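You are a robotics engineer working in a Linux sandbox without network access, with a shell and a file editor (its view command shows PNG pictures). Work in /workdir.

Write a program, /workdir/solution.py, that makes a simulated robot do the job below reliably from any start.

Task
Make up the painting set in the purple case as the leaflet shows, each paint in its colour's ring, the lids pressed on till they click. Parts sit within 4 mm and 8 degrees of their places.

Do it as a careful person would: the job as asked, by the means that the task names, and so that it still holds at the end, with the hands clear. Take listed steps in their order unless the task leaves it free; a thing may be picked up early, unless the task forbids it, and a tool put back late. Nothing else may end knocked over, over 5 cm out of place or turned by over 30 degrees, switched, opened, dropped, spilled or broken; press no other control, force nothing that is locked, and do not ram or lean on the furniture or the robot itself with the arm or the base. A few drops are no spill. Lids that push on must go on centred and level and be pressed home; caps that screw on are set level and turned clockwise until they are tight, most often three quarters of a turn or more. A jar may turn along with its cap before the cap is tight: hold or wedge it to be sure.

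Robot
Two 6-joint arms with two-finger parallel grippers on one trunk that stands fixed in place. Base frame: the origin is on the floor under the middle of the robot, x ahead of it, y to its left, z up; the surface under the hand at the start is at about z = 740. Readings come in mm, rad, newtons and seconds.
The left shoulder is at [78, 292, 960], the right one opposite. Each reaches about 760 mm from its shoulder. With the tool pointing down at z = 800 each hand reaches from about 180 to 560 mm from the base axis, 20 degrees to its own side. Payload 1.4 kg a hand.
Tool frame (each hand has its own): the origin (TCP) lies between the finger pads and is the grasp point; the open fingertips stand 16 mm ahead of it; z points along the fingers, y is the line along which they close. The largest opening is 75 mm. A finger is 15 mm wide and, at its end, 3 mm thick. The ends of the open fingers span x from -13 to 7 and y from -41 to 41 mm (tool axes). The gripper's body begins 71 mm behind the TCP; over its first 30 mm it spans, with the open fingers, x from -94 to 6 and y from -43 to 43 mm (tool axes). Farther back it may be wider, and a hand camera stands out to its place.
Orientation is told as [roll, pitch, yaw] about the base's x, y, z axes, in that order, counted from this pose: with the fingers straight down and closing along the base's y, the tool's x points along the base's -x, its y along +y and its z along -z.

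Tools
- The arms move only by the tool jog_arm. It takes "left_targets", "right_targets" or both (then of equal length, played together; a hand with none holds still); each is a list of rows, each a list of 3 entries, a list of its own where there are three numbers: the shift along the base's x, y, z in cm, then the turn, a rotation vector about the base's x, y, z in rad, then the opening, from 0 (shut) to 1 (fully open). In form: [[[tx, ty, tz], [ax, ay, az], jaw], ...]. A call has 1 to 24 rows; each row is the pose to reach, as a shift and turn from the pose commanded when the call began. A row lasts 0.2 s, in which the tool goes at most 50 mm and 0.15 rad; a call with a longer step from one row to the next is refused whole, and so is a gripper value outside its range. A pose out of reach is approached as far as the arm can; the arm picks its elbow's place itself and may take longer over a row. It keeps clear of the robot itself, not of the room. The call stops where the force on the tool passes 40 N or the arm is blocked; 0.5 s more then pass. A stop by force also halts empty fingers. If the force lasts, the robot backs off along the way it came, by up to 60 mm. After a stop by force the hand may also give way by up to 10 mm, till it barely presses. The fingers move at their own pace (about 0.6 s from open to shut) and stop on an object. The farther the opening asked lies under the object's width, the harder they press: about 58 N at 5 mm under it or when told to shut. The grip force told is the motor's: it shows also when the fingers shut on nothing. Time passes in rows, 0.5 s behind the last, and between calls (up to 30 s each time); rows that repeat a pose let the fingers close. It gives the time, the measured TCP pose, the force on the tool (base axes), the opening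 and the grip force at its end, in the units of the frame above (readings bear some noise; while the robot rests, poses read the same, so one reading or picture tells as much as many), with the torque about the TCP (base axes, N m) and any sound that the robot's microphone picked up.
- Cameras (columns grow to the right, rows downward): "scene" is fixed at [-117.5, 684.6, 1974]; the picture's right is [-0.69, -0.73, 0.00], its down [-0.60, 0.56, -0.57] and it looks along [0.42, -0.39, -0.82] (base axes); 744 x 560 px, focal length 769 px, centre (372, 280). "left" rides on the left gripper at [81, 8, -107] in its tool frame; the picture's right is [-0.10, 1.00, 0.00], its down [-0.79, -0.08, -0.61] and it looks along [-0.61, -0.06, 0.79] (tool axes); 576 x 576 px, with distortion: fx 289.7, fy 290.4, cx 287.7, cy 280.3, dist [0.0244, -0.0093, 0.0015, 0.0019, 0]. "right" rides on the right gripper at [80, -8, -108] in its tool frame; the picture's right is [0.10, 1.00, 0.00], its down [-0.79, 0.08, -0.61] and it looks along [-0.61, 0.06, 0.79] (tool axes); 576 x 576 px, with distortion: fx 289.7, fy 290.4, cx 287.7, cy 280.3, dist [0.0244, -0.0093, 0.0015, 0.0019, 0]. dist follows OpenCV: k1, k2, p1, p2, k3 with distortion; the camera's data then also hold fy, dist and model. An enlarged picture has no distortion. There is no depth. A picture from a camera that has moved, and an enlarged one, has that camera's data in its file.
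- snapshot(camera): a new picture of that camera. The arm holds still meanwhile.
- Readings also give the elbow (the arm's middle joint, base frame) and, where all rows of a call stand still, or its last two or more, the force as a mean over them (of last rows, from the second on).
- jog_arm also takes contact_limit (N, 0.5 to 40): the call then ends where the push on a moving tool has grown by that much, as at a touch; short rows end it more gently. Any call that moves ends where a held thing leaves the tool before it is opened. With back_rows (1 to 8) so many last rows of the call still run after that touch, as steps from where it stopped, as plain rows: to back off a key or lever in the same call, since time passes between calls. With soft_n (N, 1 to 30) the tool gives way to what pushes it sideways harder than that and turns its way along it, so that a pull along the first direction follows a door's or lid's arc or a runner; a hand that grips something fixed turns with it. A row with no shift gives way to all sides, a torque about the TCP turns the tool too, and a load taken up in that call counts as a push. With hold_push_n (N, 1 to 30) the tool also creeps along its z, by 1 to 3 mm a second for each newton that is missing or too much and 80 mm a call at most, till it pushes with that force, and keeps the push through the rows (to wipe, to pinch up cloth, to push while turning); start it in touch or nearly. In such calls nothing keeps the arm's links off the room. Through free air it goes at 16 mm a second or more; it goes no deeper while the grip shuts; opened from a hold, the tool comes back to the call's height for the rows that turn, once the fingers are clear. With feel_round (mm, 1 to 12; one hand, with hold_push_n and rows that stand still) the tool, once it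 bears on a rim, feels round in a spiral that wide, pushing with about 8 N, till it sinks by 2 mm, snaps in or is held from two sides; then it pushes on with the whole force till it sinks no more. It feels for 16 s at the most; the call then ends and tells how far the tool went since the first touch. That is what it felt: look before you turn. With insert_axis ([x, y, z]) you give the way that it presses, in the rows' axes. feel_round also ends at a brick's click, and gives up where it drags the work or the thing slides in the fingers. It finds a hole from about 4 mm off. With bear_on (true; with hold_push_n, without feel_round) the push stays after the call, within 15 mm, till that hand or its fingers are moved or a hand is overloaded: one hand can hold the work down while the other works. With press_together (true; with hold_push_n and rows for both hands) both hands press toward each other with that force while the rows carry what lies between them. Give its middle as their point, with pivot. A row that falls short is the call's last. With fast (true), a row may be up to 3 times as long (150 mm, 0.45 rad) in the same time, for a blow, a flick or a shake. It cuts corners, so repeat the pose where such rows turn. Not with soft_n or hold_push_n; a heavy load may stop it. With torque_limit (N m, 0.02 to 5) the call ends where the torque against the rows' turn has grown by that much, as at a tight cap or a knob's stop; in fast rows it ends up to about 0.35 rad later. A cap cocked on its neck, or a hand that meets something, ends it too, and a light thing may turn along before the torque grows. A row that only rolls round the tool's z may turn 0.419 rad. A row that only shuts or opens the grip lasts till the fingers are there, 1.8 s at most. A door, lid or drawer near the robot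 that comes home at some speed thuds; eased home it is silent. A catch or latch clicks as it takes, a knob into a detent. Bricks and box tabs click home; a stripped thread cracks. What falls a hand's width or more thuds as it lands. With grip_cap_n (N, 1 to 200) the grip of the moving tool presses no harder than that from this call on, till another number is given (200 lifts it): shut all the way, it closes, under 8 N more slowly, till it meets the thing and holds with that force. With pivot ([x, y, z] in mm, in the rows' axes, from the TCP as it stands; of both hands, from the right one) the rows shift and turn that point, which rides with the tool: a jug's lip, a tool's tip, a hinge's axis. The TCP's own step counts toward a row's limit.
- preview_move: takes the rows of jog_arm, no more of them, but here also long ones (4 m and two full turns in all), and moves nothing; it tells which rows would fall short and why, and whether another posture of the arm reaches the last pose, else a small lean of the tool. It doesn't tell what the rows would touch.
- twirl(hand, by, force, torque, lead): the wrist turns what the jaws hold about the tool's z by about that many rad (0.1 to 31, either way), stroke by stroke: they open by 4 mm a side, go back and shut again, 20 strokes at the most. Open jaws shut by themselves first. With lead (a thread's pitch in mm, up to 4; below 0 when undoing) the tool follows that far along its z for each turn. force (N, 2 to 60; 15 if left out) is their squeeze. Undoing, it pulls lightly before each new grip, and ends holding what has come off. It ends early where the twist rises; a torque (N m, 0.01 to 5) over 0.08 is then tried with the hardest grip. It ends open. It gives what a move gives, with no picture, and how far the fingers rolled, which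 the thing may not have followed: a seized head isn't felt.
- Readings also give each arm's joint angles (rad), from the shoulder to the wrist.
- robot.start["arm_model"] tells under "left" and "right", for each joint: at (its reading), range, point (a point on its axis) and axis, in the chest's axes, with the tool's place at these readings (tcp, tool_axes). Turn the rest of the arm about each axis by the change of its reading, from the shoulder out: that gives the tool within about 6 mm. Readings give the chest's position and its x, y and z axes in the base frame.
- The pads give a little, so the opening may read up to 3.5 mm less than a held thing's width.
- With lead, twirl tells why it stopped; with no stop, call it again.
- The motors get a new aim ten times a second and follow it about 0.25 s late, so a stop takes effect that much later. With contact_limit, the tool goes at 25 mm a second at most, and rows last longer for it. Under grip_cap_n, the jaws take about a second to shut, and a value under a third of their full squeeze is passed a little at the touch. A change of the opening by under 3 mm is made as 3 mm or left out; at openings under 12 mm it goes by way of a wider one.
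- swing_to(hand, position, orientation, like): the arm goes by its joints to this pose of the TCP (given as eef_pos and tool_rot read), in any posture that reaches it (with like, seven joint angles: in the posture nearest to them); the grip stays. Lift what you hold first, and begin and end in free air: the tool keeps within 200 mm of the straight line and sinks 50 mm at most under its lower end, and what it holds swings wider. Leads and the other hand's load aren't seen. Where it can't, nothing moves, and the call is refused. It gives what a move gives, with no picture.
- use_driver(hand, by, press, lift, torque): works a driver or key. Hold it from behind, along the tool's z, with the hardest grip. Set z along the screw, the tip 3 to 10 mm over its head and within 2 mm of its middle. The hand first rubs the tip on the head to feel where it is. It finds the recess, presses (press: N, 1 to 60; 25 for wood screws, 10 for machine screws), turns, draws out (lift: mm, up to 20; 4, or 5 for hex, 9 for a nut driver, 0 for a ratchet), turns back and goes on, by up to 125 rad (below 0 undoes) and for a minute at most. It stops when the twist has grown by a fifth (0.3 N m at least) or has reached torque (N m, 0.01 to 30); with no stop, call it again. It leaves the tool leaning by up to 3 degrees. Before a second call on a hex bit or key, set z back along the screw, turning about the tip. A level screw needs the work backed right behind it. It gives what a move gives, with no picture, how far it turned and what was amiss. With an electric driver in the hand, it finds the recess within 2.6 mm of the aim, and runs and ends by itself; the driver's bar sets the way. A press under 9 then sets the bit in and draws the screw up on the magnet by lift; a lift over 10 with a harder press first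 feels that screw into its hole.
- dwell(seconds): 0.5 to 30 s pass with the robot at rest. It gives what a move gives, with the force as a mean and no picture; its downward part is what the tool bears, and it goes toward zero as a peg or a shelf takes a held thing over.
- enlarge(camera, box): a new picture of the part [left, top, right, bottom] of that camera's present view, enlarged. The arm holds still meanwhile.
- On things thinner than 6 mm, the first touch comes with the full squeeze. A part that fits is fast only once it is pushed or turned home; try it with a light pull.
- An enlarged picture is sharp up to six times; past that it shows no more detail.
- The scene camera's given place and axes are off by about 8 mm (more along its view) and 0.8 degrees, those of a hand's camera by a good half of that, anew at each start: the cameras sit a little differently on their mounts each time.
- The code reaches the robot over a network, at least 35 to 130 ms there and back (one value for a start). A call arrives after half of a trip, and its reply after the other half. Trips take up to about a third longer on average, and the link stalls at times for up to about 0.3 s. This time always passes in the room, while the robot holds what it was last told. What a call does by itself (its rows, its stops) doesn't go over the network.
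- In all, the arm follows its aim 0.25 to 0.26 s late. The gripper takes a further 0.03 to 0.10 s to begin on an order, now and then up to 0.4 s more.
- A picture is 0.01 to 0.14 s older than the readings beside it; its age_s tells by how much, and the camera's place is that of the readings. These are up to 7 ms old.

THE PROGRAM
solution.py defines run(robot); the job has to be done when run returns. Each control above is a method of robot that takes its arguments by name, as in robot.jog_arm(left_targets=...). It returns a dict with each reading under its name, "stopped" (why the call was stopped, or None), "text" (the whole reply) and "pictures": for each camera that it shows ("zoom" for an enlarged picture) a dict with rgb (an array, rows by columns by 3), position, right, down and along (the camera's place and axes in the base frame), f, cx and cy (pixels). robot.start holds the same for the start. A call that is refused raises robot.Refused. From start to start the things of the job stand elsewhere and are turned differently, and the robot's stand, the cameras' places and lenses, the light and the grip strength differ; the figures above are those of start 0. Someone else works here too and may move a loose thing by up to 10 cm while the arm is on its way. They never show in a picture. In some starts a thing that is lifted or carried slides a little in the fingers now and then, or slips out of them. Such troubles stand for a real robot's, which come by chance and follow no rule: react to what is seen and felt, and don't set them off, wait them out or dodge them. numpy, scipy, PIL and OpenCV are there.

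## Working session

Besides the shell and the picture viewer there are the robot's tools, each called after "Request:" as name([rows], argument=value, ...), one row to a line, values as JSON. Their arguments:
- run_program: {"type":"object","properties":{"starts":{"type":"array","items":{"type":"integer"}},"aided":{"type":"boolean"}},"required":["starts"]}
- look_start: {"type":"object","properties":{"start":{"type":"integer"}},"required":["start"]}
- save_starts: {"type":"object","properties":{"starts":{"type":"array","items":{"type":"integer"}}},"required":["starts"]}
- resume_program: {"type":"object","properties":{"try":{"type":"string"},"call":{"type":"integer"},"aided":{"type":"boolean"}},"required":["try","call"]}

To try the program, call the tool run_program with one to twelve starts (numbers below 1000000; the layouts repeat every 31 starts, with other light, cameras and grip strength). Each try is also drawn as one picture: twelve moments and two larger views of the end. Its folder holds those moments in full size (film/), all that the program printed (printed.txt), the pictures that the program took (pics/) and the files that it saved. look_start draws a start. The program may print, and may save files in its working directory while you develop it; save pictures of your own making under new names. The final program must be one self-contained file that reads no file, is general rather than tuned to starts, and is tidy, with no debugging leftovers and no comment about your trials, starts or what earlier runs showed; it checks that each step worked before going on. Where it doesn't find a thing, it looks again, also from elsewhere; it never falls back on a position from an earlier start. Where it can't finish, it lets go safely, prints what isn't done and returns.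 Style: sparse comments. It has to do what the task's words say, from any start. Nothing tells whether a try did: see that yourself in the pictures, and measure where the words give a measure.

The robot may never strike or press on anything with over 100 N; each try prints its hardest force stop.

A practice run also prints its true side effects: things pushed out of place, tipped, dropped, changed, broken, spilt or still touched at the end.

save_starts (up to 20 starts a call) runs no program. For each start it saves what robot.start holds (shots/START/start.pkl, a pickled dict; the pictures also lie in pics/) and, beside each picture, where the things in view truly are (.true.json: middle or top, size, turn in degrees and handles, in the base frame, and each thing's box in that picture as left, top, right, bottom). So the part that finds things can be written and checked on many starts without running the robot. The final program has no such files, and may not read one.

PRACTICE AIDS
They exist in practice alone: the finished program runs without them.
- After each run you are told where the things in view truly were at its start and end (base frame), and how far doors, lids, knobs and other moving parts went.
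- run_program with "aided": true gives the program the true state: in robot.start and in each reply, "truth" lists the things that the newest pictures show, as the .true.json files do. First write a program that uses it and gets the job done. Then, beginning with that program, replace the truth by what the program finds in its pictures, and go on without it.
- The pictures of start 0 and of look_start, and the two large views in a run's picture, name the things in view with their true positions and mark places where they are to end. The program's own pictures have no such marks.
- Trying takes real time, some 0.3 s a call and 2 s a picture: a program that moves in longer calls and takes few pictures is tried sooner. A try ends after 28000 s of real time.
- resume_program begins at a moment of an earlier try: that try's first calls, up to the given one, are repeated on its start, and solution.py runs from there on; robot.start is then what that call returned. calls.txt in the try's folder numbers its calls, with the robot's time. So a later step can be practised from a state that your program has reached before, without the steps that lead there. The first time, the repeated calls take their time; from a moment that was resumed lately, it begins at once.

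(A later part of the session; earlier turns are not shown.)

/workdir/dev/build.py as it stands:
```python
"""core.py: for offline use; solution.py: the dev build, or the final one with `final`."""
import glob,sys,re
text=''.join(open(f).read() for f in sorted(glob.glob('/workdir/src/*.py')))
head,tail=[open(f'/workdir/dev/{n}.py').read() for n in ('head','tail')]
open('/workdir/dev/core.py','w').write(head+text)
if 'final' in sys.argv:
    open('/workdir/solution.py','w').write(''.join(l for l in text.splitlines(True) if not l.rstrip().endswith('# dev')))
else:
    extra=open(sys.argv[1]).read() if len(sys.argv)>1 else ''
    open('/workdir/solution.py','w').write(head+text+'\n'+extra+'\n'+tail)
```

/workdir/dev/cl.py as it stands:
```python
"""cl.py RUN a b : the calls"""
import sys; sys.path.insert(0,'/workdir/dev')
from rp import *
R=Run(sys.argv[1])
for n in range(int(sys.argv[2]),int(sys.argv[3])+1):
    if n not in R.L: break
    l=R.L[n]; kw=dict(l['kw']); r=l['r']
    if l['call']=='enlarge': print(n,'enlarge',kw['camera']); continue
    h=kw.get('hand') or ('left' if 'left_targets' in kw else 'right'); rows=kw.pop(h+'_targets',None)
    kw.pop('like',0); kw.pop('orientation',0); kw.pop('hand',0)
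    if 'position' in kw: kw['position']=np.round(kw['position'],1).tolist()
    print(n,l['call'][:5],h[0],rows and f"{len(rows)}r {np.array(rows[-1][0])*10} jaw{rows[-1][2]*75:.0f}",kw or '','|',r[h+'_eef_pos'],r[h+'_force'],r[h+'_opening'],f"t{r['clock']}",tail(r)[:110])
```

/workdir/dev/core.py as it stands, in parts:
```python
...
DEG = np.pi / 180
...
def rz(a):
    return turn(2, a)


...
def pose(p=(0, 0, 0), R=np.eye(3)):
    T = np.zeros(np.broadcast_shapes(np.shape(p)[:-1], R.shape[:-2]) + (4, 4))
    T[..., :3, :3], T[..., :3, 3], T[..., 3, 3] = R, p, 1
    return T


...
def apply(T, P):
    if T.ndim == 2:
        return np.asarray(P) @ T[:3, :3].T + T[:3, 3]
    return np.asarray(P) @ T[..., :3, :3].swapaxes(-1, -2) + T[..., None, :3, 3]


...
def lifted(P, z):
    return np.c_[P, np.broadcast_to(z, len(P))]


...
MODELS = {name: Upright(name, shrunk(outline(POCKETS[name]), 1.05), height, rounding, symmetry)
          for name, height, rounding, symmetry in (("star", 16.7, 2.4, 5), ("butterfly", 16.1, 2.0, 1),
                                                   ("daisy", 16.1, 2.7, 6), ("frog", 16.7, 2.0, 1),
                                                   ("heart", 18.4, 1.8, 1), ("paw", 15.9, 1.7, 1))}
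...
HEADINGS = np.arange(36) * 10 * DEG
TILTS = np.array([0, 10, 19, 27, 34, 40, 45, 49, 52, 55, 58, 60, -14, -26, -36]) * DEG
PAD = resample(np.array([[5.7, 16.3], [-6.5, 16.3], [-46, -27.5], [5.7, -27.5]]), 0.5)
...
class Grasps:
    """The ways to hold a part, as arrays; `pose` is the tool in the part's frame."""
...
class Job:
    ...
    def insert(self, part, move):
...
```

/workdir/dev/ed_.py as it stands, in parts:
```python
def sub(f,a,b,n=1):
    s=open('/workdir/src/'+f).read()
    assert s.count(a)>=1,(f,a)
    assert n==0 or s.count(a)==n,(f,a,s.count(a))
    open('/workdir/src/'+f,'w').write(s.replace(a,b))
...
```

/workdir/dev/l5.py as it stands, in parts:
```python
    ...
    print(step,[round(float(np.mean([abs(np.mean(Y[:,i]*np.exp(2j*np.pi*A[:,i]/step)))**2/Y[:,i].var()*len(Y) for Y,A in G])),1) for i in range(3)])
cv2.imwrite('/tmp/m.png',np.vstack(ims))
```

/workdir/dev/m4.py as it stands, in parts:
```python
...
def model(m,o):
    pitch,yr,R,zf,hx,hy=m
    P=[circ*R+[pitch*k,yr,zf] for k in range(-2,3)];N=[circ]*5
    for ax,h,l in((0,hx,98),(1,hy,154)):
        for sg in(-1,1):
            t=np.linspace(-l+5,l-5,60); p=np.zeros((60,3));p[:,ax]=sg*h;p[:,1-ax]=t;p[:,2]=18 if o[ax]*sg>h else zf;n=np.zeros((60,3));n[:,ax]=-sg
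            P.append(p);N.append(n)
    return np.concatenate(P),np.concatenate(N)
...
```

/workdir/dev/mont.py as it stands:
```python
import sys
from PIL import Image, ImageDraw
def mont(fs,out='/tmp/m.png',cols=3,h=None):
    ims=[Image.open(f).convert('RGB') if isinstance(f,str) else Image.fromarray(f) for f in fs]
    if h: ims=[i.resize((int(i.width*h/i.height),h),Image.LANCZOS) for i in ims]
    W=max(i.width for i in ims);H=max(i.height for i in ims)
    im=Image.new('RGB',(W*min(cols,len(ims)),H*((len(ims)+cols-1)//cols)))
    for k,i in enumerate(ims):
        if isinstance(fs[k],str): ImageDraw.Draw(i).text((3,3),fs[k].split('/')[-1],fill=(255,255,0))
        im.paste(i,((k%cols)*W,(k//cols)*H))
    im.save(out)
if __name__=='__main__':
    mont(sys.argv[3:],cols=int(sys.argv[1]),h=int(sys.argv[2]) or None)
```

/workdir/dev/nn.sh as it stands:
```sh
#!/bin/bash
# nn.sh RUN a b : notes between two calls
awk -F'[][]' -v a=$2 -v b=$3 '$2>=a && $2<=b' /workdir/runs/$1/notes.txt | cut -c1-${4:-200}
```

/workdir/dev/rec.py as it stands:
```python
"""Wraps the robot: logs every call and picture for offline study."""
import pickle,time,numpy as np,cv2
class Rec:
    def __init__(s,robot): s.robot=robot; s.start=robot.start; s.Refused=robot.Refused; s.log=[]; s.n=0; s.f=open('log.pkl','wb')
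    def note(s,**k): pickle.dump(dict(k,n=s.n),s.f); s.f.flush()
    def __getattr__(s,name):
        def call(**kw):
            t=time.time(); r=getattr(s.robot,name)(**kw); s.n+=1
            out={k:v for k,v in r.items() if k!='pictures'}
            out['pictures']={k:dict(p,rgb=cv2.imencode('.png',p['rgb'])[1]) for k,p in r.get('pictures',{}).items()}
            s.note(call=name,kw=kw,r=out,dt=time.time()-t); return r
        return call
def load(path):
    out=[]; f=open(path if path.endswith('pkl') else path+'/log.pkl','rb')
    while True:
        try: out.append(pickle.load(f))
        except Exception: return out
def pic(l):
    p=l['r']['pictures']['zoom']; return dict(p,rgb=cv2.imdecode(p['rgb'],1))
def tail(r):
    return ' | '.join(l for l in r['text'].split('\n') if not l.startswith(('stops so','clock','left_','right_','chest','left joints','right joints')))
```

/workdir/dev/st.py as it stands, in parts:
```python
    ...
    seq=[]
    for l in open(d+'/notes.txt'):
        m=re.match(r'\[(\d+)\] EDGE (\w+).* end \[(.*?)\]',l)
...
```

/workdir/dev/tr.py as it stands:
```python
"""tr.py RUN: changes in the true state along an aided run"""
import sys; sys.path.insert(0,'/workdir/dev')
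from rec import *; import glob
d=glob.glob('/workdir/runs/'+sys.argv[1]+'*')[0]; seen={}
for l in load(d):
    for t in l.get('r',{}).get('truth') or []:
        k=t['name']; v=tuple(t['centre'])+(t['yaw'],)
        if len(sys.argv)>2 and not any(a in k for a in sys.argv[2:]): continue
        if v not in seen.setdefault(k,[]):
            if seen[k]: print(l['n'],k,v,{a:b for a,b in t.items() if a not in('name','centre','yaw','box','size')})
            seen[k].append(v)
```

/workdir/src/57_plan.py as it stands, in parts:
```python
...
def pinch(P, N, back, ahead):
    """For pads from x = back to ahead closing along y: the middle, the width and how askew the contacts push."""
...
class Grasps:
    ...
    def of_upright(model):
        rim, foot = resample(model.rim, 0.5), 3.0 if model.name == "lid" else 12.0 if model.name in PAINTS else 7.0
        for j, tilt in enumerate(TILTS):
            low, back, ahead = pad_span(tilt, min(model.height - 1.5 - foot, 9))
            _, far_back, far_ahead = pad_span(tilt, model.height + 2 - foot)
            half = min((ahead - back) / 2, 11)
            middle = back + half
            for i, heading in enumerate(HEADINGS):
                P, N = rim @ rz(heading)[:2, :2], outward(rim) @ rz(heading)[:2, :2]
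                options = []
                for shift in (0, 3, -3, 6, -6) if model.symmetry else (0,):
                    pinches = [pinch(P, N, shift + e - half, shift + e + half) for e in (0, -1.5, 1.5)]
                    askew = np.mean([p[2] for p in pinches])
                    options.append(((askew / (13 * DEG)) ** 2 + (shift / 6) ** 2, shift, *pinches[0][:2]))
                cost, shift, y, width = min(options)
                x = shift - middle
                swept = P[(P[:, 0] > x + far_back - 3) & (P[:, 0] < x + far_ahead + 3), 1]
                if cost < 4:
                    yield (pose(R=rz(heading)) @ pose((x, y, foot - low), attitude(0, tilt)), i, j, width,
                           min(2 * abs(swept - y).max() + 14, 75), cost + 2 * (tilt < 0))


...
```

```bash
cd /workdir/dev && grep -H "SETBACK" ../runs/024_*/notes.txt | sed 's#../runs/##; s#/notes.txt##' | cut -c1-120; cat rp.py | head -60
```

```text
024_start0:[61] SETBACK star the fingers missed it
024_start0:[86] SETBACK star stopped in row 5 (left hand): 
024_start10:[103] SETBACK star it does not show in its place
024_start10:[109] SETBACK daisy it is not where it was
024_start10:[151] SETBACK heart stopped in row 5 (left hand): 
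024_start10:[211] SETBACK heart it was not found
024_start10:[246] SETBACK star it does not go home
024_start10:[280] SETBACK star the fingers missed it
024_start10:[350] SETBACK heart it was not found
024_start10:[360] SETBACK star the fingers missed it
024_start10:[482] SETBACK red it does not go home
024_start10:[541] SETBACK red it does not go home
024_start10:[600] SETBACK red it does not go home
024_start10:[685] SETBACK red it does not go home
024_start10:[744] SETBACK red it does not go home
024_start10:[803] SETBACK red it does not go home
024_start10:[890] SETBACK lid it does not go home
024_start17:[74] SETBACK star stopped in row 9 (left hand): 
024_start17:[83] SETBACK butterfly the fingers missed it
024_start19:[145] SETBACK star stopped in row 17 (left hand):
024_start19:[173] SETBACK star stopped in row 18 (left hand):
024_start19:[190] SETBACK star it is not where it was
024_start23:[83] SETBACK star the fingers missed it
024_start23:[96] SETBACK star stopped in row 2 (left hand): 
024_start23:[132] SETBACK star it does not go home
024_start23:[178] SETBACK butterfly it is not where it was
024_start26:[143] SETBACK brush there is no way to take it
024_start26:[175] SETBACK brush there is no way to take it
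024_start26:[189] SETBACK brush there is no way to take it
024_start26:[203] SETBACK brush there is no way to take it
024_start26:[213] SETBACK brush there is no way to take it
024_start26:[220] SETBACK brush there is no way to take it
024_start26:[326] SETBACK lid it is not where it was
024_start28:[104] SETBACK green it was not found
024_start28:[348] SETBACK green it was not found
024_start4:[137] SETBACK frog the fingers missed it
024_start4:[179] SETBACK brush it is not where it was
024_start4:[330] SETBACK lid stopped in row 12 (right hand)
024_start4:[387] SETBACK lid stopped in row 12 (right hand)
024_start5:[124] SETBACK butterfly it does not go home
024_start5:[149] SETBACK daisy stopped in row 2 (left hand): 
024_start5:[305] SETBACK green it is not where it was
024_start7:[142] SETBACK heart it is not where it was
024_start7:[372] SETBACK lid stopped in row 12 (right hand)
024_start7:[374] SETBACK lid stopped in row 12 (right hand)
024_start7:[388] SETBACK lid it does not go home
"""Replay helpers."""
import sys,glob,pickle; sys.path.insert(0,'/workdir/dev')
from core import *; import core; from rec import *; from mont import mont; from common import *
np.set_printoptions(suppress=True,precision=1,linewidth=190)
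def rd(r,h): return pose(r[h+'_eef_pos'],Rotation.from_euler('xyz',r[h+'_tool_rot']).as_matrix()@DOWN)
def qq(r,h): return np.delete(r[h+'_joint angles'],2)
class Run:
    def __init__(s,name):
        s.d=sorted(glob.glob('/workdir/runs/'+name+'*'))[0]; s.all=load(s.d); s.L={l['n']:l for l in s.all if 'call' in l}
        last={}
        for n in sorted(s.L):
            r=s.L[n]['r']; last.update({k:v for k,v in r.items() if k.startswith(('left','right'))}); r.update(last)
        s.fits=[l for l in s.all if l.get('tag')=='fit']
        n=int(s.d.split('start')[-1]); import json
        j=lambda h:json.load(open(f'{s.d}/pics/000_{h}.json'))
        s.mounts={}
        for l in s.L.values():
            if l['call']=='enlarge' and l['kw']['camera'] in SIDE and l['kw']['camera'] not in s.mounts and l['kw']['box'][2]-l['kw']['box'][0]>570:
                h=l['kw']['camera']; s.mounts[h]=inv(rd(l['r'],h))@given_pose(l['r']['pictures']['zoom'])
    def cal(s,n):
        c=Calibration(s.mounts); f=min(s.fits,key=lambda f:abs(f['n']-n)); c.x=f['x'].copy(); return c
    def view(s,n,cal=None):
        l=s.L[n]; h=l['kw']['camera']; v=View(pic(l),h)
        if h in SIDE: v.q,v.opening=qq(l['r'],h),l['r'][h+'_opening']; hide_gripper(v,(cal or s.cal(n)).mount(h),1.5)
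        return v
def aims(R):
    """n -> (hand, list of commanded poses of the rows)"""
    A={}; out={}
    for n in sorted(R.L):
        l=R.L[n]; kw=l['kw']; r=l['r']
        if l['call']=='swing_to':
            h=kw['hand']; A[h]=pose(kw['position'],Rotation.from_euler('xyz',kw['orientation']).as_matrix()@DOWN); out[n]=(h,[A[h]])
        elif l['call']=='jog_arm':
            h='left' if 'left_targets' in kw else 'right'
            if h not in A: continue
            Ts=[nudged(A[h],np.r_[np.array(a)*10,b]) for a,b,c in kw[h+'_targets']]; out[n]=(h,Ts)
            A[h]=rd(r,h) if r['stopped'] else Ts[-1]
    return out
```

```bash
cd /workdir/dev && for x in "0 50 90" "17 55 85" "19 130 192" "23 60 100" ; do set -- $x; echo "=== start $1"; python3 tr.py 024_start$1\$ 2>/dev/null | head -0; ./nn.sh 024_start$1 $2 $3 170 | grep -E "PLAN|around|gripped|SETBACK|in hand|DRAG"; done
```

```text
=== start 0
[51] DRAG star tool [-20.9 -16.9  -2.4] part [-20.1 -13.   -0.8  -0.    1.1  -1.2]
[53] DRAG star tool [-31.9 -24.   -2.7] part [-29.9 -20.4  -1.2   0.2   0.3  -3. ]
[54] PLAN star [714.6 404.9] left 52.00 star 7.99
[58] PLAN star [712.8 404.3] left 52.00 star 7.45
[60] around [1.8 1.4 0.5] 1.35 [ 0.3 -0.4 -0.5] miss [0.4 0.9 1.5] [0.2 0.1 0.5]
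[61] gripped 37.00 42.14 23.00
[61] SETBACK star the fingers missed it
[65] PLAN star [716.9 406.4] left 52.00 star 13.36
[68] PLAN star [717.6 406.5] left 52.00 star 13.33
[70] around [ 0.4 -0.4  0. ] -0.44 [-0.  -0.1  2.6] miss [1.2 0.1 0.4] [-0.2 -0.2  0. ]
[71] gripped 40.60 41.37 22.60
[72] in hand [-0.3  0.5 -0.4] [ 1.2 -0.8  0.3] 0.71 0.45 2
[74] in hand [-0.3  0.6  0.3] [-0.1 -0.3  0.8] 0.80 0.68 0
[78] in hand [-0.3  0.8  0.4] [ 0.1 -0.9  0.8] 0.79 0.73 2
[82] in hand [ 1.3  0.2 -0.4] [ 1.4  1.  -0.5] 0.64 0.58 2
[86] SETBACK star stopped in row 5 (left hand): 
[90] PLAN heart [673.8 100.1] left 49.00 heart 5.15
=== start 17
[55] DRAG star tool [-39.9  -9.9  -4.3] part [-35.8 -11.6  -1.1  -0.7   0.2   6.9]
[56] PLAN star [693.1 494.9] left 45.00 star 4.14
[60] PLAN star [691.4 493. ] left 45.00 star 4.11
[62] around [-2.2 -0.3 -1.3] -0.03 [-0.1  0.   0.3] miss [-0.8 -0.2 -1. ] [1.1 0.5 2.3]
[64] around [ 0.7 -0.6  2.1] -0.65 [ 0.1 -0.3  0.7] miss [ 0.8 -0.6  2.3] [0.4 0.3 1.5]
[66] around [ 0.2  0.9 -1.6] 0.84 [ 0.1 -0.2 -0.6] miss [-0.3  0.7 -1.9] [ 1.1 -0.1  3.4]
[67] gripped 40.90 41.88 21.40
[68] in hand [-0.5 -0.9  0.3] [-0.2 -0.3  0.2] 0.88 0.65 2
[71] in hand [-0.1  0.1  0.2] [-0.5  0.6 -0.4] 0.86 0.69 0
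[74] SETBACK star stopped in row 9 (left hand): 
[77] PLAN butterfly [709.8 283.8] left 40.00 butterfly 2.92
[80] PLAN butterfly [709.5 283.8] left 40.00 butterfly 2.90
[82] around [ 0.8 -0.  -0.2] -0.03 [ 0.1 -0.1  0.4] miss [ 0.7 -0.4  0.1] [-0.3  0.3  0. ]
[83] gripped 39.10 52.87 22.30
[83] SETBACK butterfly the fingers missed it
=== start 19
[132] PLAN star [397.  325.5] left 19.00 star 0.21
[136] PLAN star [398.1 325.8] left 19.00 star 0.21
[138] around [ 1.1  1.8 -0.4] 0.97 [ 0.1 -0.1  0.2] miss [ 0.5  1.7 -0.1] [ 0.2 -0.2  0.3]
[139] gripped 40.60 42.31 25.40
[140] in hand [ 0.1  0.6 -0.1] [-0.7 -0.6 -0.3] 0.91 0.76 0
[142] in hand [-0.3  0.1  0. ] [-0.2  0.1 -0.2] 0.92 0.73 0
[145] SETBACK star stopped in row 17 (left hand):
[148] in hand [ 0.4  6.6 -1.8] [1.5 0.1 0.8] 0.57 0.83 1
[159] PLAN star [395.8 328.5] left 19.00 star 0.65
[163] PLAN star [395.3 326.9] left 19.00 star 0.65
[165] around [ 1.3 -0.2 -0.5] -1.32 [-0.  -0.2  0.2] miss [ 1.   0.2 -0. ] [0.8 0.3 1. ]
[166] gripped 40.80 42.31 25.30
[167] in hand [0.3 0.1 0.1] [-0.1  0.2 -0. ] 0.97 0.85 1
[170] in hand [ 0.7  0.2 -0.4] [ 0.  -0.2 -0.2] 0.97 0.83 0
[173] SETBACK star stopped in row 18 (left hand):
[176] in hand [ 0.6 11.1  0.1] [0.8 0.9 0.8] 0.98 0.87 5
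[186] PLAN star [394.4 327.9] left 19.00 star 1.24
[190] SETBACK star it is not where it was
[191] PLAN paw [632.3 320.2] left 34.00 paw 1.18
=== start 23
[63] PLAN frog [440.9 430.7] left 0.00 frog 0.00
[66] PLAN frog [439.6 429.3] left 0.00 frog 0.00
[68] around [ 0.5  0.8 -0.2] 0.55 [ 0.3 -0.2  0.3] miss [1.  0.7 0.3] [0.  0.5 0.2]
[69] gripped 43.50 44.84 22.30
[70] in hand [0.1 1.  0.2] [-1.   0.1 -1.2] 0.93 0.72 1
[73] in hand [-0.  -0.1  0.2] [0.3 0.1 0.4] 0.94 0.85 0
[77] PLAN star [666.  430.4] left 40.00 star 2.41
[80] PLAN star [665.4 428.8] left 40.00 star 2.41
[82] around [-0.7  1.1 -1.4] 1.28 [-0.  -0.5 -0.5] miss [-0.1  1.1 -0.9] [ 0.4 -0.1  2.4]
[83] gripped 25.00 42.17 21.00
[83] SETBACK star the fingers missed it
[87] PLAN star [662.  424.5] left 34.00 star 4.00
[90] PLAN star [662.3 421.5] left 34.00 star 3.87
[92] around [-1.5  1.9 -6. ] 1.94 [ 0.1 -0.1  0.6] miss [-1.2  1.5 -5.3] [ 1.1 -0.3  4.7]
[94] around [ 0.9  0.3 -1.2] 0.34 [-0.  -0.4 -0.5] miss [ 0.9 -0.  -1. ] [0.1 0.8 0.5]
[96] SETBACK star stopped in row 2 (left hand): 
[100] PLAN star [675.8 422.3] left 40.00 star 8.88
```

```bash
cd /workdir/dev && python3 tr.py 024_start19 star case | cut -c1-140; python3 cl.py 024_start19 139 150; ./nn.sh 024_start19 132 192 220; ls ../runs/024_start19 | head -5; cat ff.py
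```

```text
139 chunky plaster star (401.0, 324.0, 752.0, 69.0) {'tilt': 0, 'foot_top_z': [743.0, 761.0]}
141 chunky plaster star (492.0, -18.0, 775.0, 138.0) {'tilt': 7, 'foot_top_z': [763.0, 787.0]}
144 painting set case (503.0, -84.0, 749.0, -77.0) {'tilt': 0, 'foot_top_z': [740.0, 758.0]}
144 chunky plaster star (488.0, -19.0, 757.0, 139.0) {'tilt': 0, 'foot_top_z': [748.0, 766.0]}
146 chunky plaster star (486.0, -17.0, 788.0, 139.0) {'tilt': 1, 'foot_top_z': [779.0, 798.0]}
147 chunky plaster star (403.0, 328.0, 768.0, 70.0) {'tilt': 1, 'foot_top_z': [759.0, 778.0]}
149 chunky plaster star (401.0, 323.0, 752.0, 70.0) {'tilt': 0, 'foot_top_z': [743.0, 761.0]}
150 chunky plaster star (401.0, 323.0, 752.0, 68.0) {'tilt': 0, 'foot_top_z': [743.0, 761.0]}
166 chunky plaster star (400.0, 323.0, 752.0, 68.0) {'tilt': 0, 'foot_top_z': [743.0, 761.0]}
168 chunky plaster star (492.0, -13.0, 778.0, -5.0) {'tilt': 8, 'foot_top_z': [765.0, 790.0]}
169 chunky plaster star (491.0, -13.0, 776.0, -5.0) {'tilt': 8, 'foot_top_z': [764.0, 789.0]}
172 painting set case (506.0, -84.0, 749.0, -78.0) {'tilt': 0, 'foot_top_z': [740.0, 758.0]}
172 chunky plaster star (496.0, -15.0, 757.0, -5.0) {'tilt': 1, 'foot_top_z': [748.0, 766.0]}
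174 chunky plaster star (494.0, -13.0, 790.0, -5.0) {'tilt': 2, 'foot_top_z': [780.0, 799.0]}
175 chunky plaster star (399.0, 333.0, 771.0, 68.0) {'tilt': 0, 'foot_top_z': [762.0, 780.0]}
177 chunky plaster star (399.0, 322.0, 752.0, 67.0) {'tilt': 1, 'foot_top_z': [743.0, 762.0]}
187 chunky plaster star (400.0, 316.0, 752.0, 67.0) {'tilt': 0, 'foot_top_z': [743.0, 761.0]}
188 chunky plaster star (402.0, 311.0, 752.0, 66.0) {'tilt': 0, 'foot_top_z': [743.0, 761.0]}
189 chunky plaster star (407.0, 287.0, 752.0, 59.0) {'tilt': 1, 'foot_top_z': [743.0, 761.0]}
190 chunky plaster star (410.0, 270.0, 752.0, 55.0) {'tilt': 0, 'foot_top_z': [743.0, 761.0]}
191 chunky plaster star (419.0, 225.0, 752.0, 45.0) {'tilt': 0, 'foot_top_z': [743.0, 761.0]}
229 chunky plaster star (493.0, -15.0, 776.0, 66.0) {'tilt': 7, 'foot_top_z': [765.0, 788.0]}
232 chunky plaster star (493.0, -17.0, 757.0, 66.0) {'tilt': 1, 'foot_top_z': [748.0, 766.0]}
294 painting set case (505.0, -84.0, 749.0, -78.0) {'tilt': 0, 'foot_top_z': [740.0, 758.0]}
339 chunky plaster star (492.0, -17.0, 757.0, 66.0) {'tilt': 0, 'foot_top_z': [748.0, 766.0]}
139 jog_a l 2r [ 1.7 -0.9  2.9] jaw0 {'grip_cap_n': 25.0} | [402.5, 324.9, 765.8] [-1.1, -0.6, 0.5] 40.6 t288.9 
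140 enlarge left
141 jog_a l 24r [  85.  -343.3   22.4] jaw0  | [489.0, -17.8, 790.9] [-1.7, 2.4, 0.1] 40.6 t295.0 
142 enlarge left
143 enlarge left
144 jog_a l 18r [  3.6  -1.1 -18.1] jaw0  | [491.9, -21.4, 776.7] [1.7, -0.5, -0.3] 29.1 t300.3 stopped in row 17 (left hand): the held thing left the tool; the commanded pose is now the measured one
145 swing l None {'position': [491.9, -21.4, 776.7]} | [492.0, -21.2, 776.6] [-0.1, -0.8, 0.0] 29.1 t301.1 
146 jog_a l 6r [ 0.2  0.7 39.9] jaw0  | [490.5, -18.9, 808.5] [0.4, 0.2, -1.2] 29.1 t302.8 
147 jog_a l 19r [-90.  343.7 -34. ] jaw0  | [403.7, 323.4, 784.6] [-0.1, -0.5, 0.5] 29.1 t307.3 
148 enlarge left
149 jog_a l 10r [ -0.4  -5.7 -20.3] jaw0  | [402.1, 318.4, 767.8] [-1.0, 0.1, 3.9] 28.9 t310.4 
150 jog_a l 6r [ 0.5  1.  45.5] jaw37  | [400.4, 318.7, 804.5] [-1.3, -0.6, -1.5] 36.9 t312.8 
[132] case left 290 0.87 0.23
[132] seated frog [-0.8 -0.9 -0.1] [ 0.1 -0.2  0.7] 0.95 1.00
[132] PLAN star [397.  325.5] left 19.00 star 0.21
[135] lying star [ 1.2  0.2 -0.2] 742.02 0.92 0.92 1.00
[136] lying star [-0.1  0.2  0.2] 742.25 0.92 0.92 1.00
[136] PLAN star [398.1 325.8] left 19.00 star 0.21
[138] confirm star [ 0.5  0.1 -0.4] [-0.3 -0.4  0.1] 0.92 0.76 1.00
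[138] around [ 1.1  1.8 -0.4] 0.97 [ 0.1 -0.1  0.2] miss [ 0.5  1.7 -0.1] [ 0.2 -0.2  0.3]
[139] gripped 40.60 42.31 25.40
[140] in hand [ 0.1  0.6 -0.1] [-0.7 -0.6 -0.3] 0.91 0.76 0
[140] sides [inf  1.]
[142] in hand [-0.3  0.1  0. ] [-0.2  0.1 -0.2] 0.92 0.73 0
[143] case left 339 0.81 0.42
[144] STOP st position: [-0.0, -0.0, 960.0]
[145] SETBACK star stopped in row 17 (left hand):
[148] in hand [ 0.4  6.6 -1.8] [1.5 0.1 0.8] 0.57 0.83 1
[154] case scene 477 0.68 0.26
[158] closer star [636.1 322.7 739.9] 0.64 ('paw', np.float64(0.8661941007018076))
[159] closer star [395.6 328.7 742.8] 0.97 ('star', np.float64(0.9196741369828285))
[159] scan left lost []
[159] PLAN star [395.8 328.5] left 19.00 star 0.65
[162] lying star [-0.5 -1.5  0.2] 742.54 0.95 0.95 1.00
[163] lying star [-0.  -0.1  0.2] 742.73 0.95 0.95 1.00
[163] PLAN star [395.3 326.9] left 19.00 star 0.65
[165] confirm star [ 0.4 -0.4 -0.5] [-0.3  0.3  0.1] 0.95 0.82 1.00
[165] around [ 1.3 -0.2 -0.5] -1.32 [-0.  -0.2  0.2] miss [ 1.   0.2 -0. ] [0.8 0.3 1. ]
[166] gripped 40.80 42.31 25.30
[167] in hand [0.3 0.1 0.1] [-0.1  0.2 -0. ] 0.97 0.85 1
[167] sides [inf 0.2]
[170] in hand [ 0.7  0.2 -0.4] [ 0.  -0.2 -0.2] 0.97 0.83 0
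[171] case left 276 0.72 0.57
[172] STOP st position: [-0.0, -0.0, 960.0]
[173] SETBACK star stopped in row 18 (left hand):
[176] in hand [ 0.6 11.1  0.1] [0.8 0.9 0.8] 0.98 0.87 5
[182] case scene 482 0.66 0.15
[186] closer star [394.5 328.  741.9] 0.96 ('star', np.float64(0.923068236440281))
[186] scan left lost []
[186] PLAN star [394.4 327.9] left 19.00 star 1.24
[188] lying star [  1.8 -10.3   1.2] 743.03 0.93 0.94 1.00
[189] lying star [  3.5 -13.3  -0.3] 742.72 0.94 0.94 1.00
[190] SETBACK star it is not where it was
[191] PLAN paw [632.3 320.2] left 34.00 paw 1.18
calls.txt
film
film.png
fit_0088.jpg
fit_0089.jpg
"""ff.py RUN cols a b: montage of the fit pictures between two calls"""
import sys,glob; sys.path.insert(0,'/workdir/dev')
from mont import mont; import cv2
d=sorted(glob.glob('/workdir/runs/'+sys.argv[1]+'*'))[0]
a=list(map(int,sys.argv[3:])); ims=[cv2.imread(f)[...,::-1] for f in sorted(glob.glob(d+'/fit_*.jpg')) if any(x<=int(f[-8:-4])<=y for x,y in zip(a[::2],a[1::2]))]
mont(ims,cols=int(sys.argv[2]),h=None)
```

```bash
cd /workdir/dev && cat > /tmp/gv.py <<'E'
import sys; sys.path.insert(0,'/workdir/dev')
from core import *
import core
names=sys.argv[1].split(',')
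S=5
rows=[]
for name in names:
    m=MODELS[name]; g=Grasps(m); ims=[]
    for j in (0,2,4,6,8,10):
        idx=np.flatnonzero(g.tilt==j); idx=idx[np.argsort(g.cost[idx])]
        im=np.full((330,330,3),255,np.uint8)
        if len(idx):
            i=idx[0]; G=g.pose[i]; h=HEADINGS[g.heading[i]]
            Rm=rz(-h)
            P=(lifted(m.rim,0)@Rm.T)[:,:2]
            px=lambda P:np.round(P*[S,-S]+165).astype(np.int32)
            cv2.polylines(im,[px(P)],True,(0,0,0),1)
            for s in (1,-1):
                Q=np.insert(PAD,1,s*g.width[i]/2,axis=1); Q=apply(G,Q); Q=Q[Q[:,2]<m.height-1]; Q=(Q@Rm.T)[:,:2]
                cv2.line(im,tuple(px(Q[Q[:,0].argmin()])),tuple(px(Q[Q[:,0].argmax()])),(255,0,0),3)
            cv2.putText(im,f'{name} t{TILTS[j]/DEG:.0f} w{g.width[i]:.1f} c{g.cost[i]:.2f} n{len(idx)}',(3,14),0,0.5,(0,0,0))
        ims.append(im)
    rows.append(np.hstack(ims))
cv2.imwrite('/tmp/m.png',np.vstack(rows)[...,::-1])
E
python3 /tmp/gv.py star,butterfly,frog,daisy,heart,paw
```

```text
(no output)
```

View /tmp/m.png

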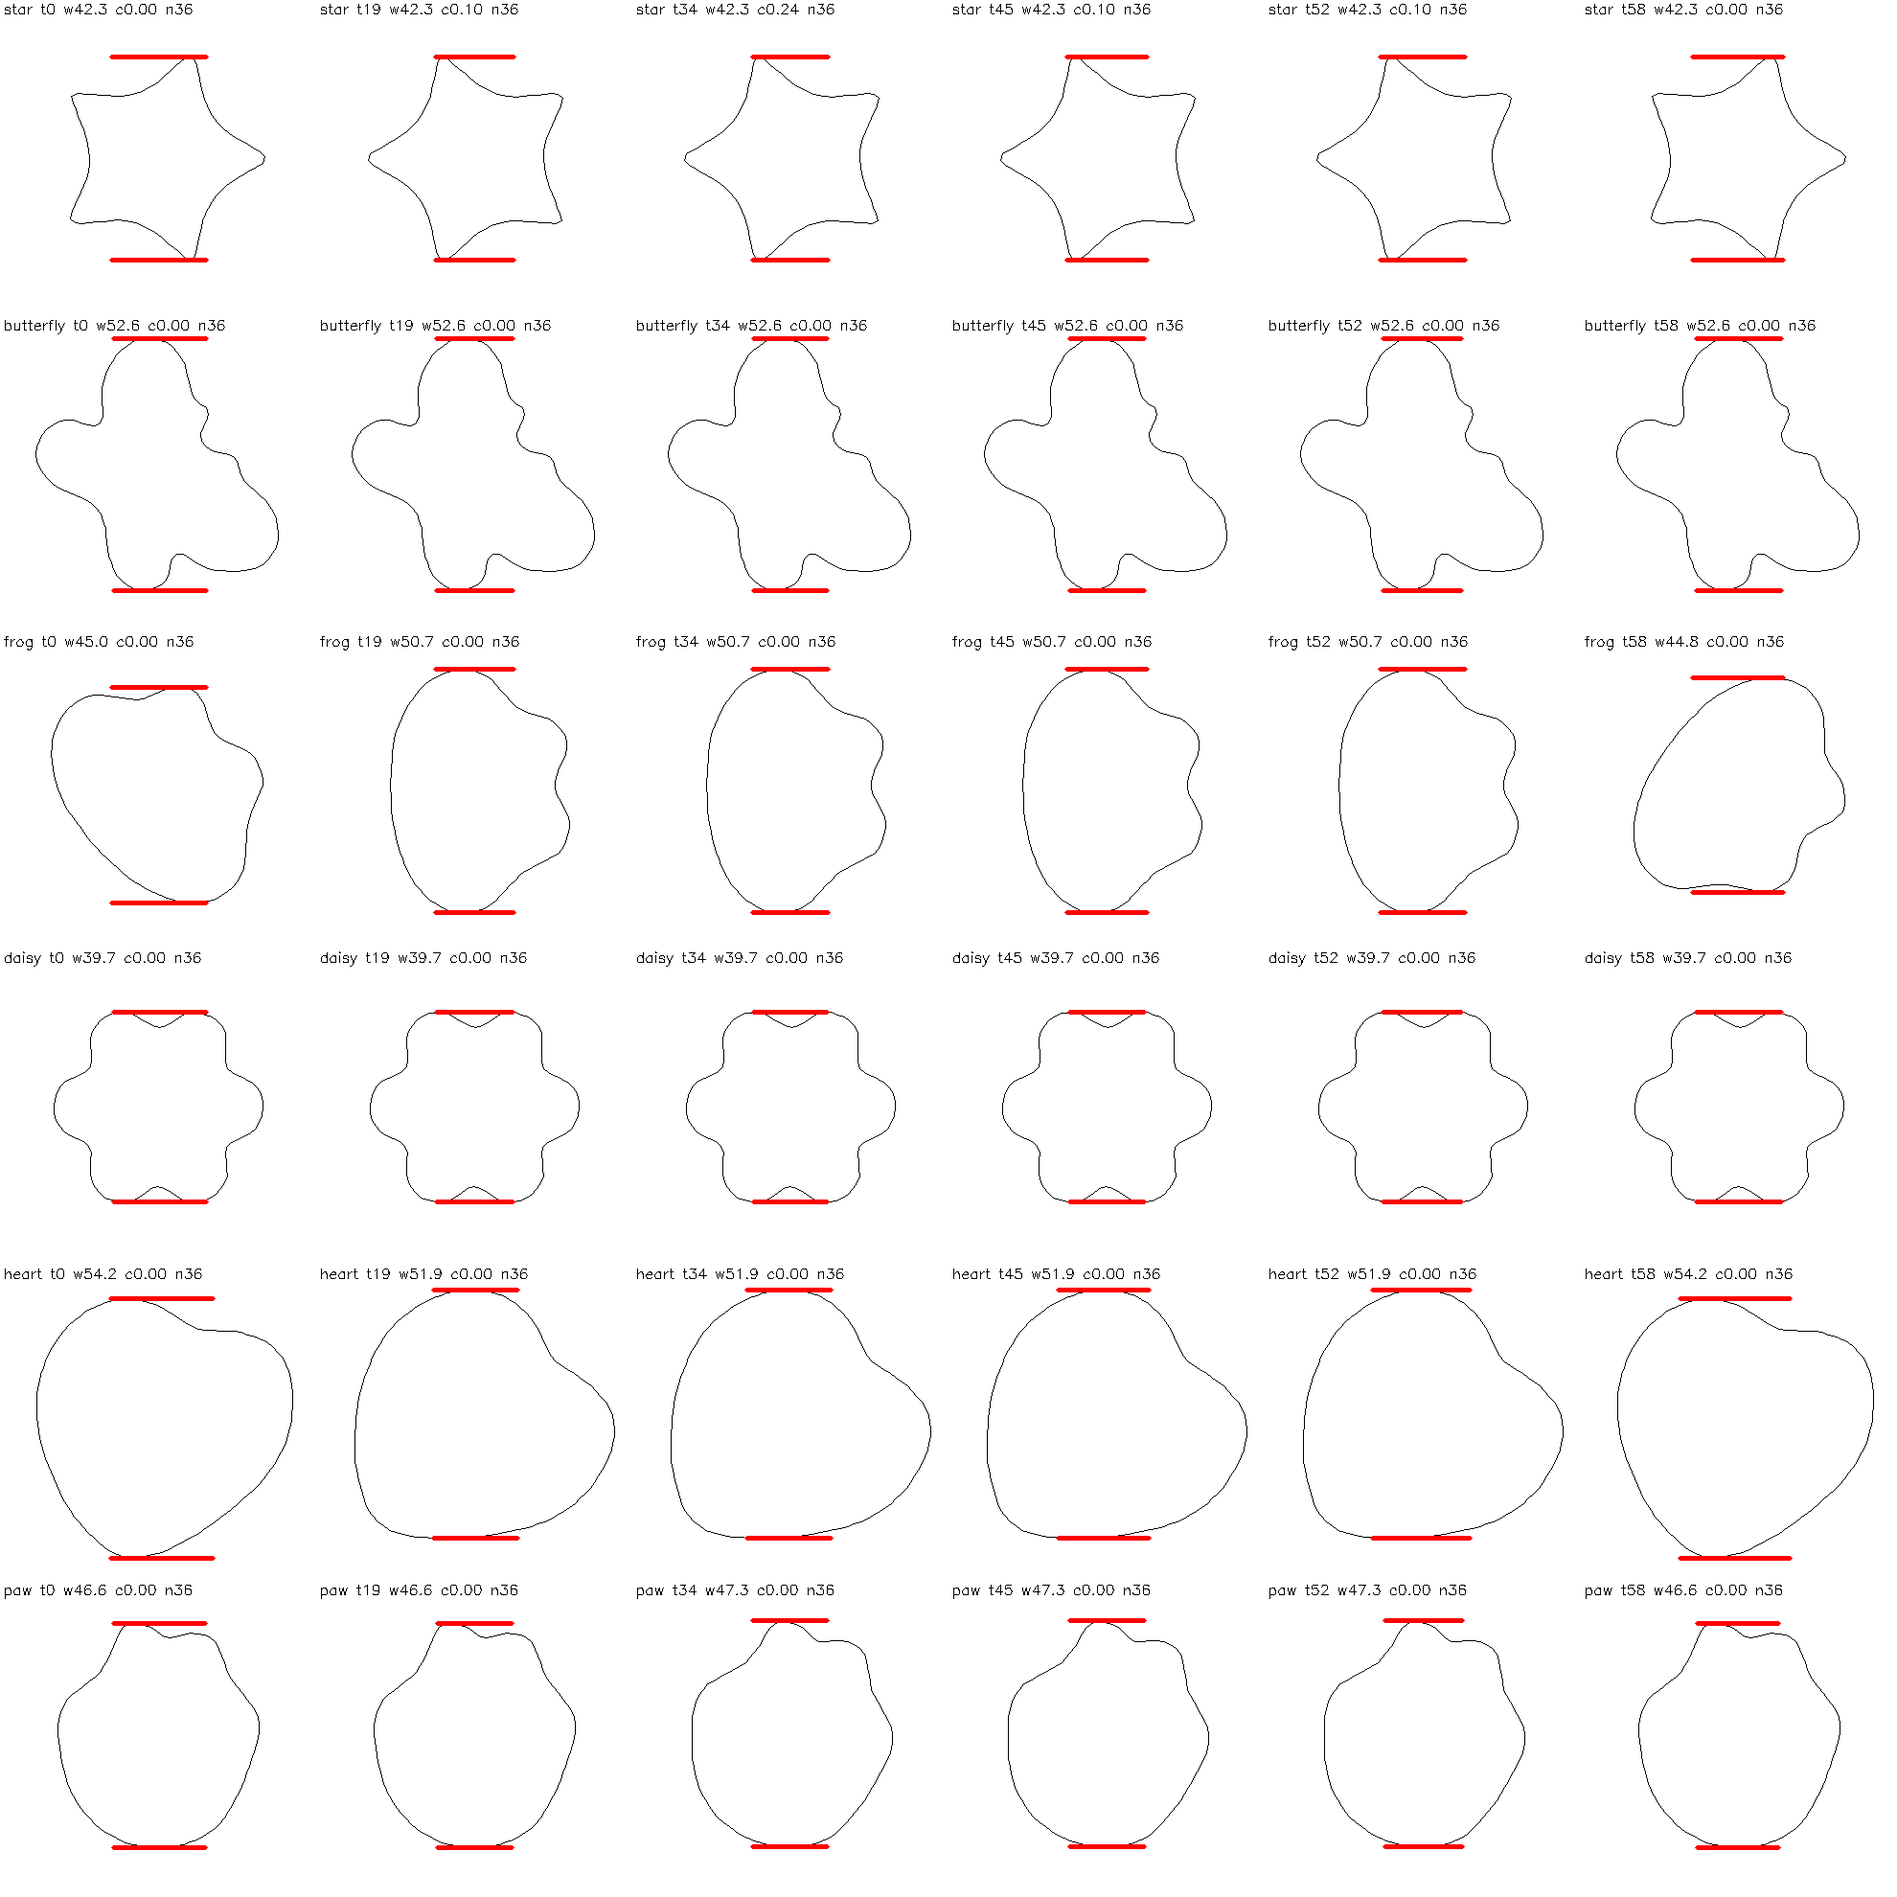

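```bash
cd /workdir/dev && python3 tr.py 024_start17 butterfly | head -5 | cut -c1-140; python3 tr.py 024_start4 frog | head -8 | cut -c1-140; ./nn.sh 024_start4 125 145 | grep -E "PLAN|around|gripped|SETB"; ./nn.sh 024_start5 100 152 | grep -E "PLAN|around|gripped|SETB|EDGE|in hand"; python3 tr.py 024_start5 daisy case | cut -c1-140 | head -30; cat pp.py
```

```text
83 chunky plaster butterfly (720.0, 279.0, 749.0, -101.0) {'tilt': 0, 'foot_top_z': [740.0, 759.0]}
93 chunky plaster butterfly (719.0, 278.0, 750.0, -103.0) {'tilt': 1, 'foot_top_z': [740.0, 760.0]}
95 chunky plaster butterfly (531.0, 129.0, 775.0, -89.0) {'tilt': 13, 'foot_top_z': [760.0, 789.0]}
97 chunky plaster butterfly (530.0, 129.0, 775.0, -89.0) {'tilt': 13, 'foot_top_z': [760.0, 789.0]}
98 chunky plaster butterfly (534.0, 127.0, 758.0, -89.0) {'tilt': 3, 'foot_top_z': [748.0, 769.0]}
137 chunky plaster frog (732.0, 330.0, 749.0, -172.0) {'tilt': 0, 'foot_top_z': [740.0, 758.0]}
149 chunky plaster frog (735.0, 330.0, 749.0, 179.0) {'tilt': 0, 'foot_top_z': [740.0, 759.0]}
150 chunky plaster frog (735.0, 330.0, 750.0, 179.0) {'tilt': 0, 'foot_top_z': [740.0, 759.0]}
151 chunky plaster frog (477.0, 154.0, 777.0, -88.0) {'tilt': 9, 'foot_top_z': [763.0, 790.0]}
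152 chunky plaster frog (474.0, 154.0, 770.0, -89.0) {'tilt': 9, 'foot_top_z': [756.0, 784.0]}
155 chunky plaster frog (477.0, 156.0, 766.0, -89.0) {'tilt': 3, 'foot_top_z': [755.0, 776.0]}
156 chunky plaster frog (475.0, 150.0, 774.0, -89.0) {'tilt': 7, 'foot_top_z': [762.0, 787.0]}
159 chunky plaster frog (473.0, 145.0, 758.0, -89.0) {'tilt': 1, 'foot_top_z': [749.0, 768.0]}
[131] PLAN frog [690.4 318.2] left 40.00 frog 2.26
[134] PLAN frog [690.7 317.3] left 40.00 frog 2.26
[136] around [ 0.6  0.6 -1.1] 0.49 [ 0.2 -0.3  0.7] miss [ 0.1  0.5 -1. ] [ 0.6 -0.7  1.7]
[137] gripped 0.00 44.84 24.30
[137] SETBACK frog the fingers missed it
[141] PLAN frog [727.5 325.9] left 49.00 frog 8.76
[144] PLAN frog [727.3 322.4] left 49.00 frog 8.69
[100] in hand [-0.3 -0.5  0. ] [-0.9  0.3 -1.1] 0.82 0.77 0
[102] EDGE butterfly off [4.8 4.5 1.1] [ 1.  -0.7  0.9] miss [0.6 1.1 1.5] u [0.9 0.3] end [ 2.8  1.6 -0.4] [-0.2 -0.7 -0.3]
[104] in hand [-0.6 -0.4  0. ] [-0.   0.3 -0.4] 0.76 0.66 0
[107] in hand [ 0.  -0.   0.1] [-0.  -0.  -0.2] 0.74 0.65 0
[109] EDGE butterfly off [3.  1.6 1.6] [ 0.3 -0.3  0.2] miss [0.7 0.4 1.6] u [-0.9 -0.3] end [6.5 1.2 0.3] [ 0.7 -1.5  0.3]
[111] in hand [-0.1 -0.1  0. ] [-0.6  1.9 -0.6] 0.71 0.68 2
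[113] EDGE butterfly off [2.7 2.6 2.5] [ 1.  -2.4  0.3] miss [0.8 1.6 2.4] u [-0.9 -0.4] end [ 5.8  4.  -0.5] [ 0.3 -1.4 -0.2]
[115] in hand [-0.3 -0.2  0.3] [-0.1  0.7 -0.3] 0.80 0.69 0
[117] EDGE butterfly off [2.3 2.  1.1] [ 0.3 -1.1  0.1] miss [0.6 1.3 1.6] u [0.9 0.4] end [ 3.5  0.9 -0.5] [ 0.2 -1.1 -0.4]
[119] in hand [-0.3 -0.3  0.1] [-0.4 -0.  -0.8] 0.77 0.71 2
[122] in hand [ 0.  0. -0.] [-0.   0.1 -0.2] 0.81 0.70 1
[124] EDGE butterfly off [2.7 1.7 2.1] [ 0.2 -0.4 -0.1] miss [1.  1.1 2. ] u [0.9 0.4] end [ 4.8  0.5 -0.3] [-0.2 -0.5 -0.1]
[124] SETBACK butterfly it does not go home
[127] in hand [ 1.4  0.8 -1.2] [ 0.1 -0.3  0.1] 0.75 0.61 2
[137] PLAN daisy [720.9 343.8] left 45.00 daisy 4.62
[143] PLAN daisy [721.6 343.5] left 45.00 daisy 3.63
[145] around [2.1 0.6 3.8] 0.19 [ 0.2 -0.5  0.9] miss [2.  0.4 3.7] [ 0.1 -0.3 -0.6]
[147] around [-1.3 -1.1 -1.4] -0.77 [-0.  -0.2 -0.3] miss [-1.7 -1.3 -1.5] [1.7 0.1 2.4]
[149] SETBACK daisy stopped in row 2 (left hand): 
98 painting set case (522.0, 27.0, 749.0, -90.0) {'tilt': 0, 'foot_top_z': [740.0, 758.0]}
102 painting set case (525.0, 29.0, 749.0, -90.0) {'tilt': 0, 'foot_top_z': [740.0, 758.0]}
117 painting set case (529.0, 31.0, 749.0, -90.0) {'tilt': 0, 'foot_top_z': [740.0, 758.0]}
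124 painting set case (535.0, 34.0, 749.0, -89.0) {'tilt': 0, 'foot_top_z': [740.0, 758.0]}
148 chunky plaster daisy (732.0, 350.0, 749.0, 133.0) {'tilt': 0, 'foot_top_z': [740.0, 758.0]}
159 chunky plaster daisy (732.0, 349.0, 749.0, 133.0) {'tilt': 0, 'foot_top_z': [740.0, 758.0]}
161 chunky plaster daisy (539.0, -32.0, 776.0, 91.0) {'tilt': 10, 'foot_top_z': [763.0, 790.0]}
162 chunky plaster daisy (538.0, -31.0, 775.0, 91.0) {'tilt': 10, 'foot_top_z': [761.0, 788.0]}
165 painting set case (535.0, 33.0, 749.0, -89.0) {'tilt': 0, 'foot_top_z': [740.0, 758.0]}
165 chunky plaster daisy (540.0, -36.0, 759.0, 91.0) {'tilt': 1, 'foot_top_z': [749.0, 768.0]}
166 chunky plaster daisy (540.0, -36.0, 757.0, 91.0) {'tilt': 0, 'foot_top_z': [748.0, 766.0]}
178 painting set case (537.0, 32.0, 749.0, -89.0) {'tilt': 0, 'foot_top_z': [740.0, 758.0]}
178 chunky plaster daisy (541.0, -37.0, 757.0, 91.0) {'tilt': 0, 'foot_top_z': [748.0, 766.0]}
255 painting set case (536.0, 32.0, 749.0, -89.0) {'tilt': 0, 'foot_top_z': [740.0, 758.0]}
255 chunky plaster daisy (540.0, -37.0, 757.0, 91.0) {'tilt': 0, 'foot_top_z': [748.0, 766.0]}
349 painting set case (536.0, 32.0, 749.0, -90.0) {'tilt': 0, 'foot_top_z': [740.0, 758.0]}
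"""pp.py RUN cols height n n n : montage of the pictures of these calls"""
import sys; sys.path.insert(0,'/workdir/dev')
from rec import *; from mont import mont
import glob
d=sorted(glob.glob('/workdir/runs/'+sys.argv[1]+'*'))[0]; L={l['n']:l for l in load(d) if 'call' in l}
ims=[]
for n in map(int,sys.argv[4:]):
    while 'zoom' not in L[n]['r']['pictures']: n-=1
    im=pic(L[n])['rgb'].copy(); cv2.putText(im,str(n),(5,25),0,.9,(255,255,0),2); ims.append(im)
mont(ims,cols=int(sys.argv[2]),h=int(sys.argv[3]) or None)
```

```bash
cd /workdir/dev && python3 - <<'E'
import sys; sys.path.insert(0,'/workdir/dev')
from mont import mont; import cv2,glob
ims=[]
for r,n in (('024_start17',82),('024_start4',136),('024_start23',82),('024_start0',60),('024_start19',138),('024_start19',140)):
    f=glob.glob(f'/workdir/runs/{r}/fit_{n:04d}.jpg')
    if f: ims.append(cv2.imread(f[0])[...,::-1])
mont(ims,cols=3,h=None)
E
```

```text
(no output)
```

View /tmp/m.png

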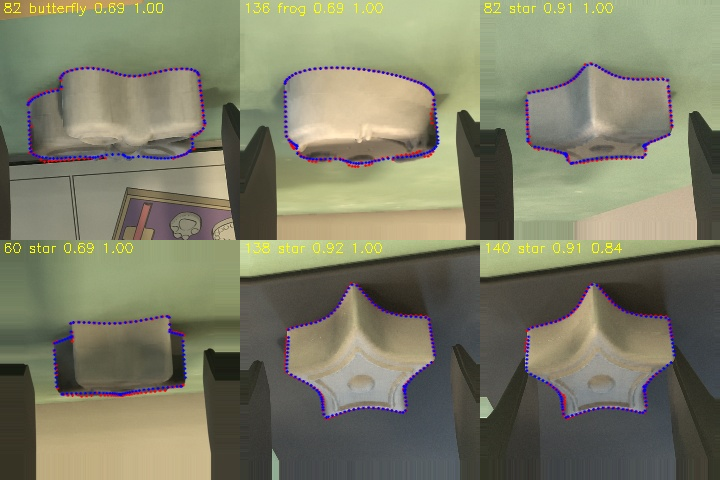

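```bash
cd /workdir/dev && cat ed_.py && cat > /tmp/e.py <<'E'
from ed_ import *
sub('57_plan.py','''                for shift in (0, 3, -3, 6, -6) if model.symmetry else (0,):
                    pinches = [pinch(P, N, shift + e - half, shift + e + half) for e in (0, -1.5, 1.5)]
                    askew = np.mean([p[2] for p in pinches])
                    options.append(((askew / (13 * DEG)) ** 2 + (shift / 6) ** 2, shift, *pinches[0][:2]))
''','''                for shift in np.arange(-9, 10, 1.5) if model.symmetry else (0,):
                    pinches = [pinch(P, N, shift + e - half, shift + e + half) for e in (0, -3, 3, -6, 6)]
                    askew = np.array([p[2] for p in pinches]) / (DEG * np.array([16, 16, 16, 30, 30]))
                    options.append(((askew ** 2).sum() / 2 + (shift / 10) ** 2, shift, *pinches[0][:2]))
''')
E
python3 - < /tmp/e.py; cd /workdir && python3 dev/build.py && time python3 /tmp/gv.py star,butterfly,frog,daisy,heart,paw
```

```text
def sub(f,a,b,n=1):
    s=open('/workdir/src/'+f).read()
    assert s.count(a)>=1,(f,a)
    assert n==0 or s.count(a)==n,(f,a,s.count(a))
    open('/workdir/src/'+f,'w').write(s.replace(a,b))
def cut(f,a,b,new):
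    """replace from the start of a up to the start of b"""
    s=open('/workdir/src/'+f).read()
    assert s.count(a)==1,(f,a,s.count(a))
    i=s.index(a); j=s.index(b,i+1) if b else len(s)
    open('/workdir/src/'+f,'w').write(s[:i]+new+s[j:])
real	0m14.224s
user	0m12.837s
sys	0m0.161s
```

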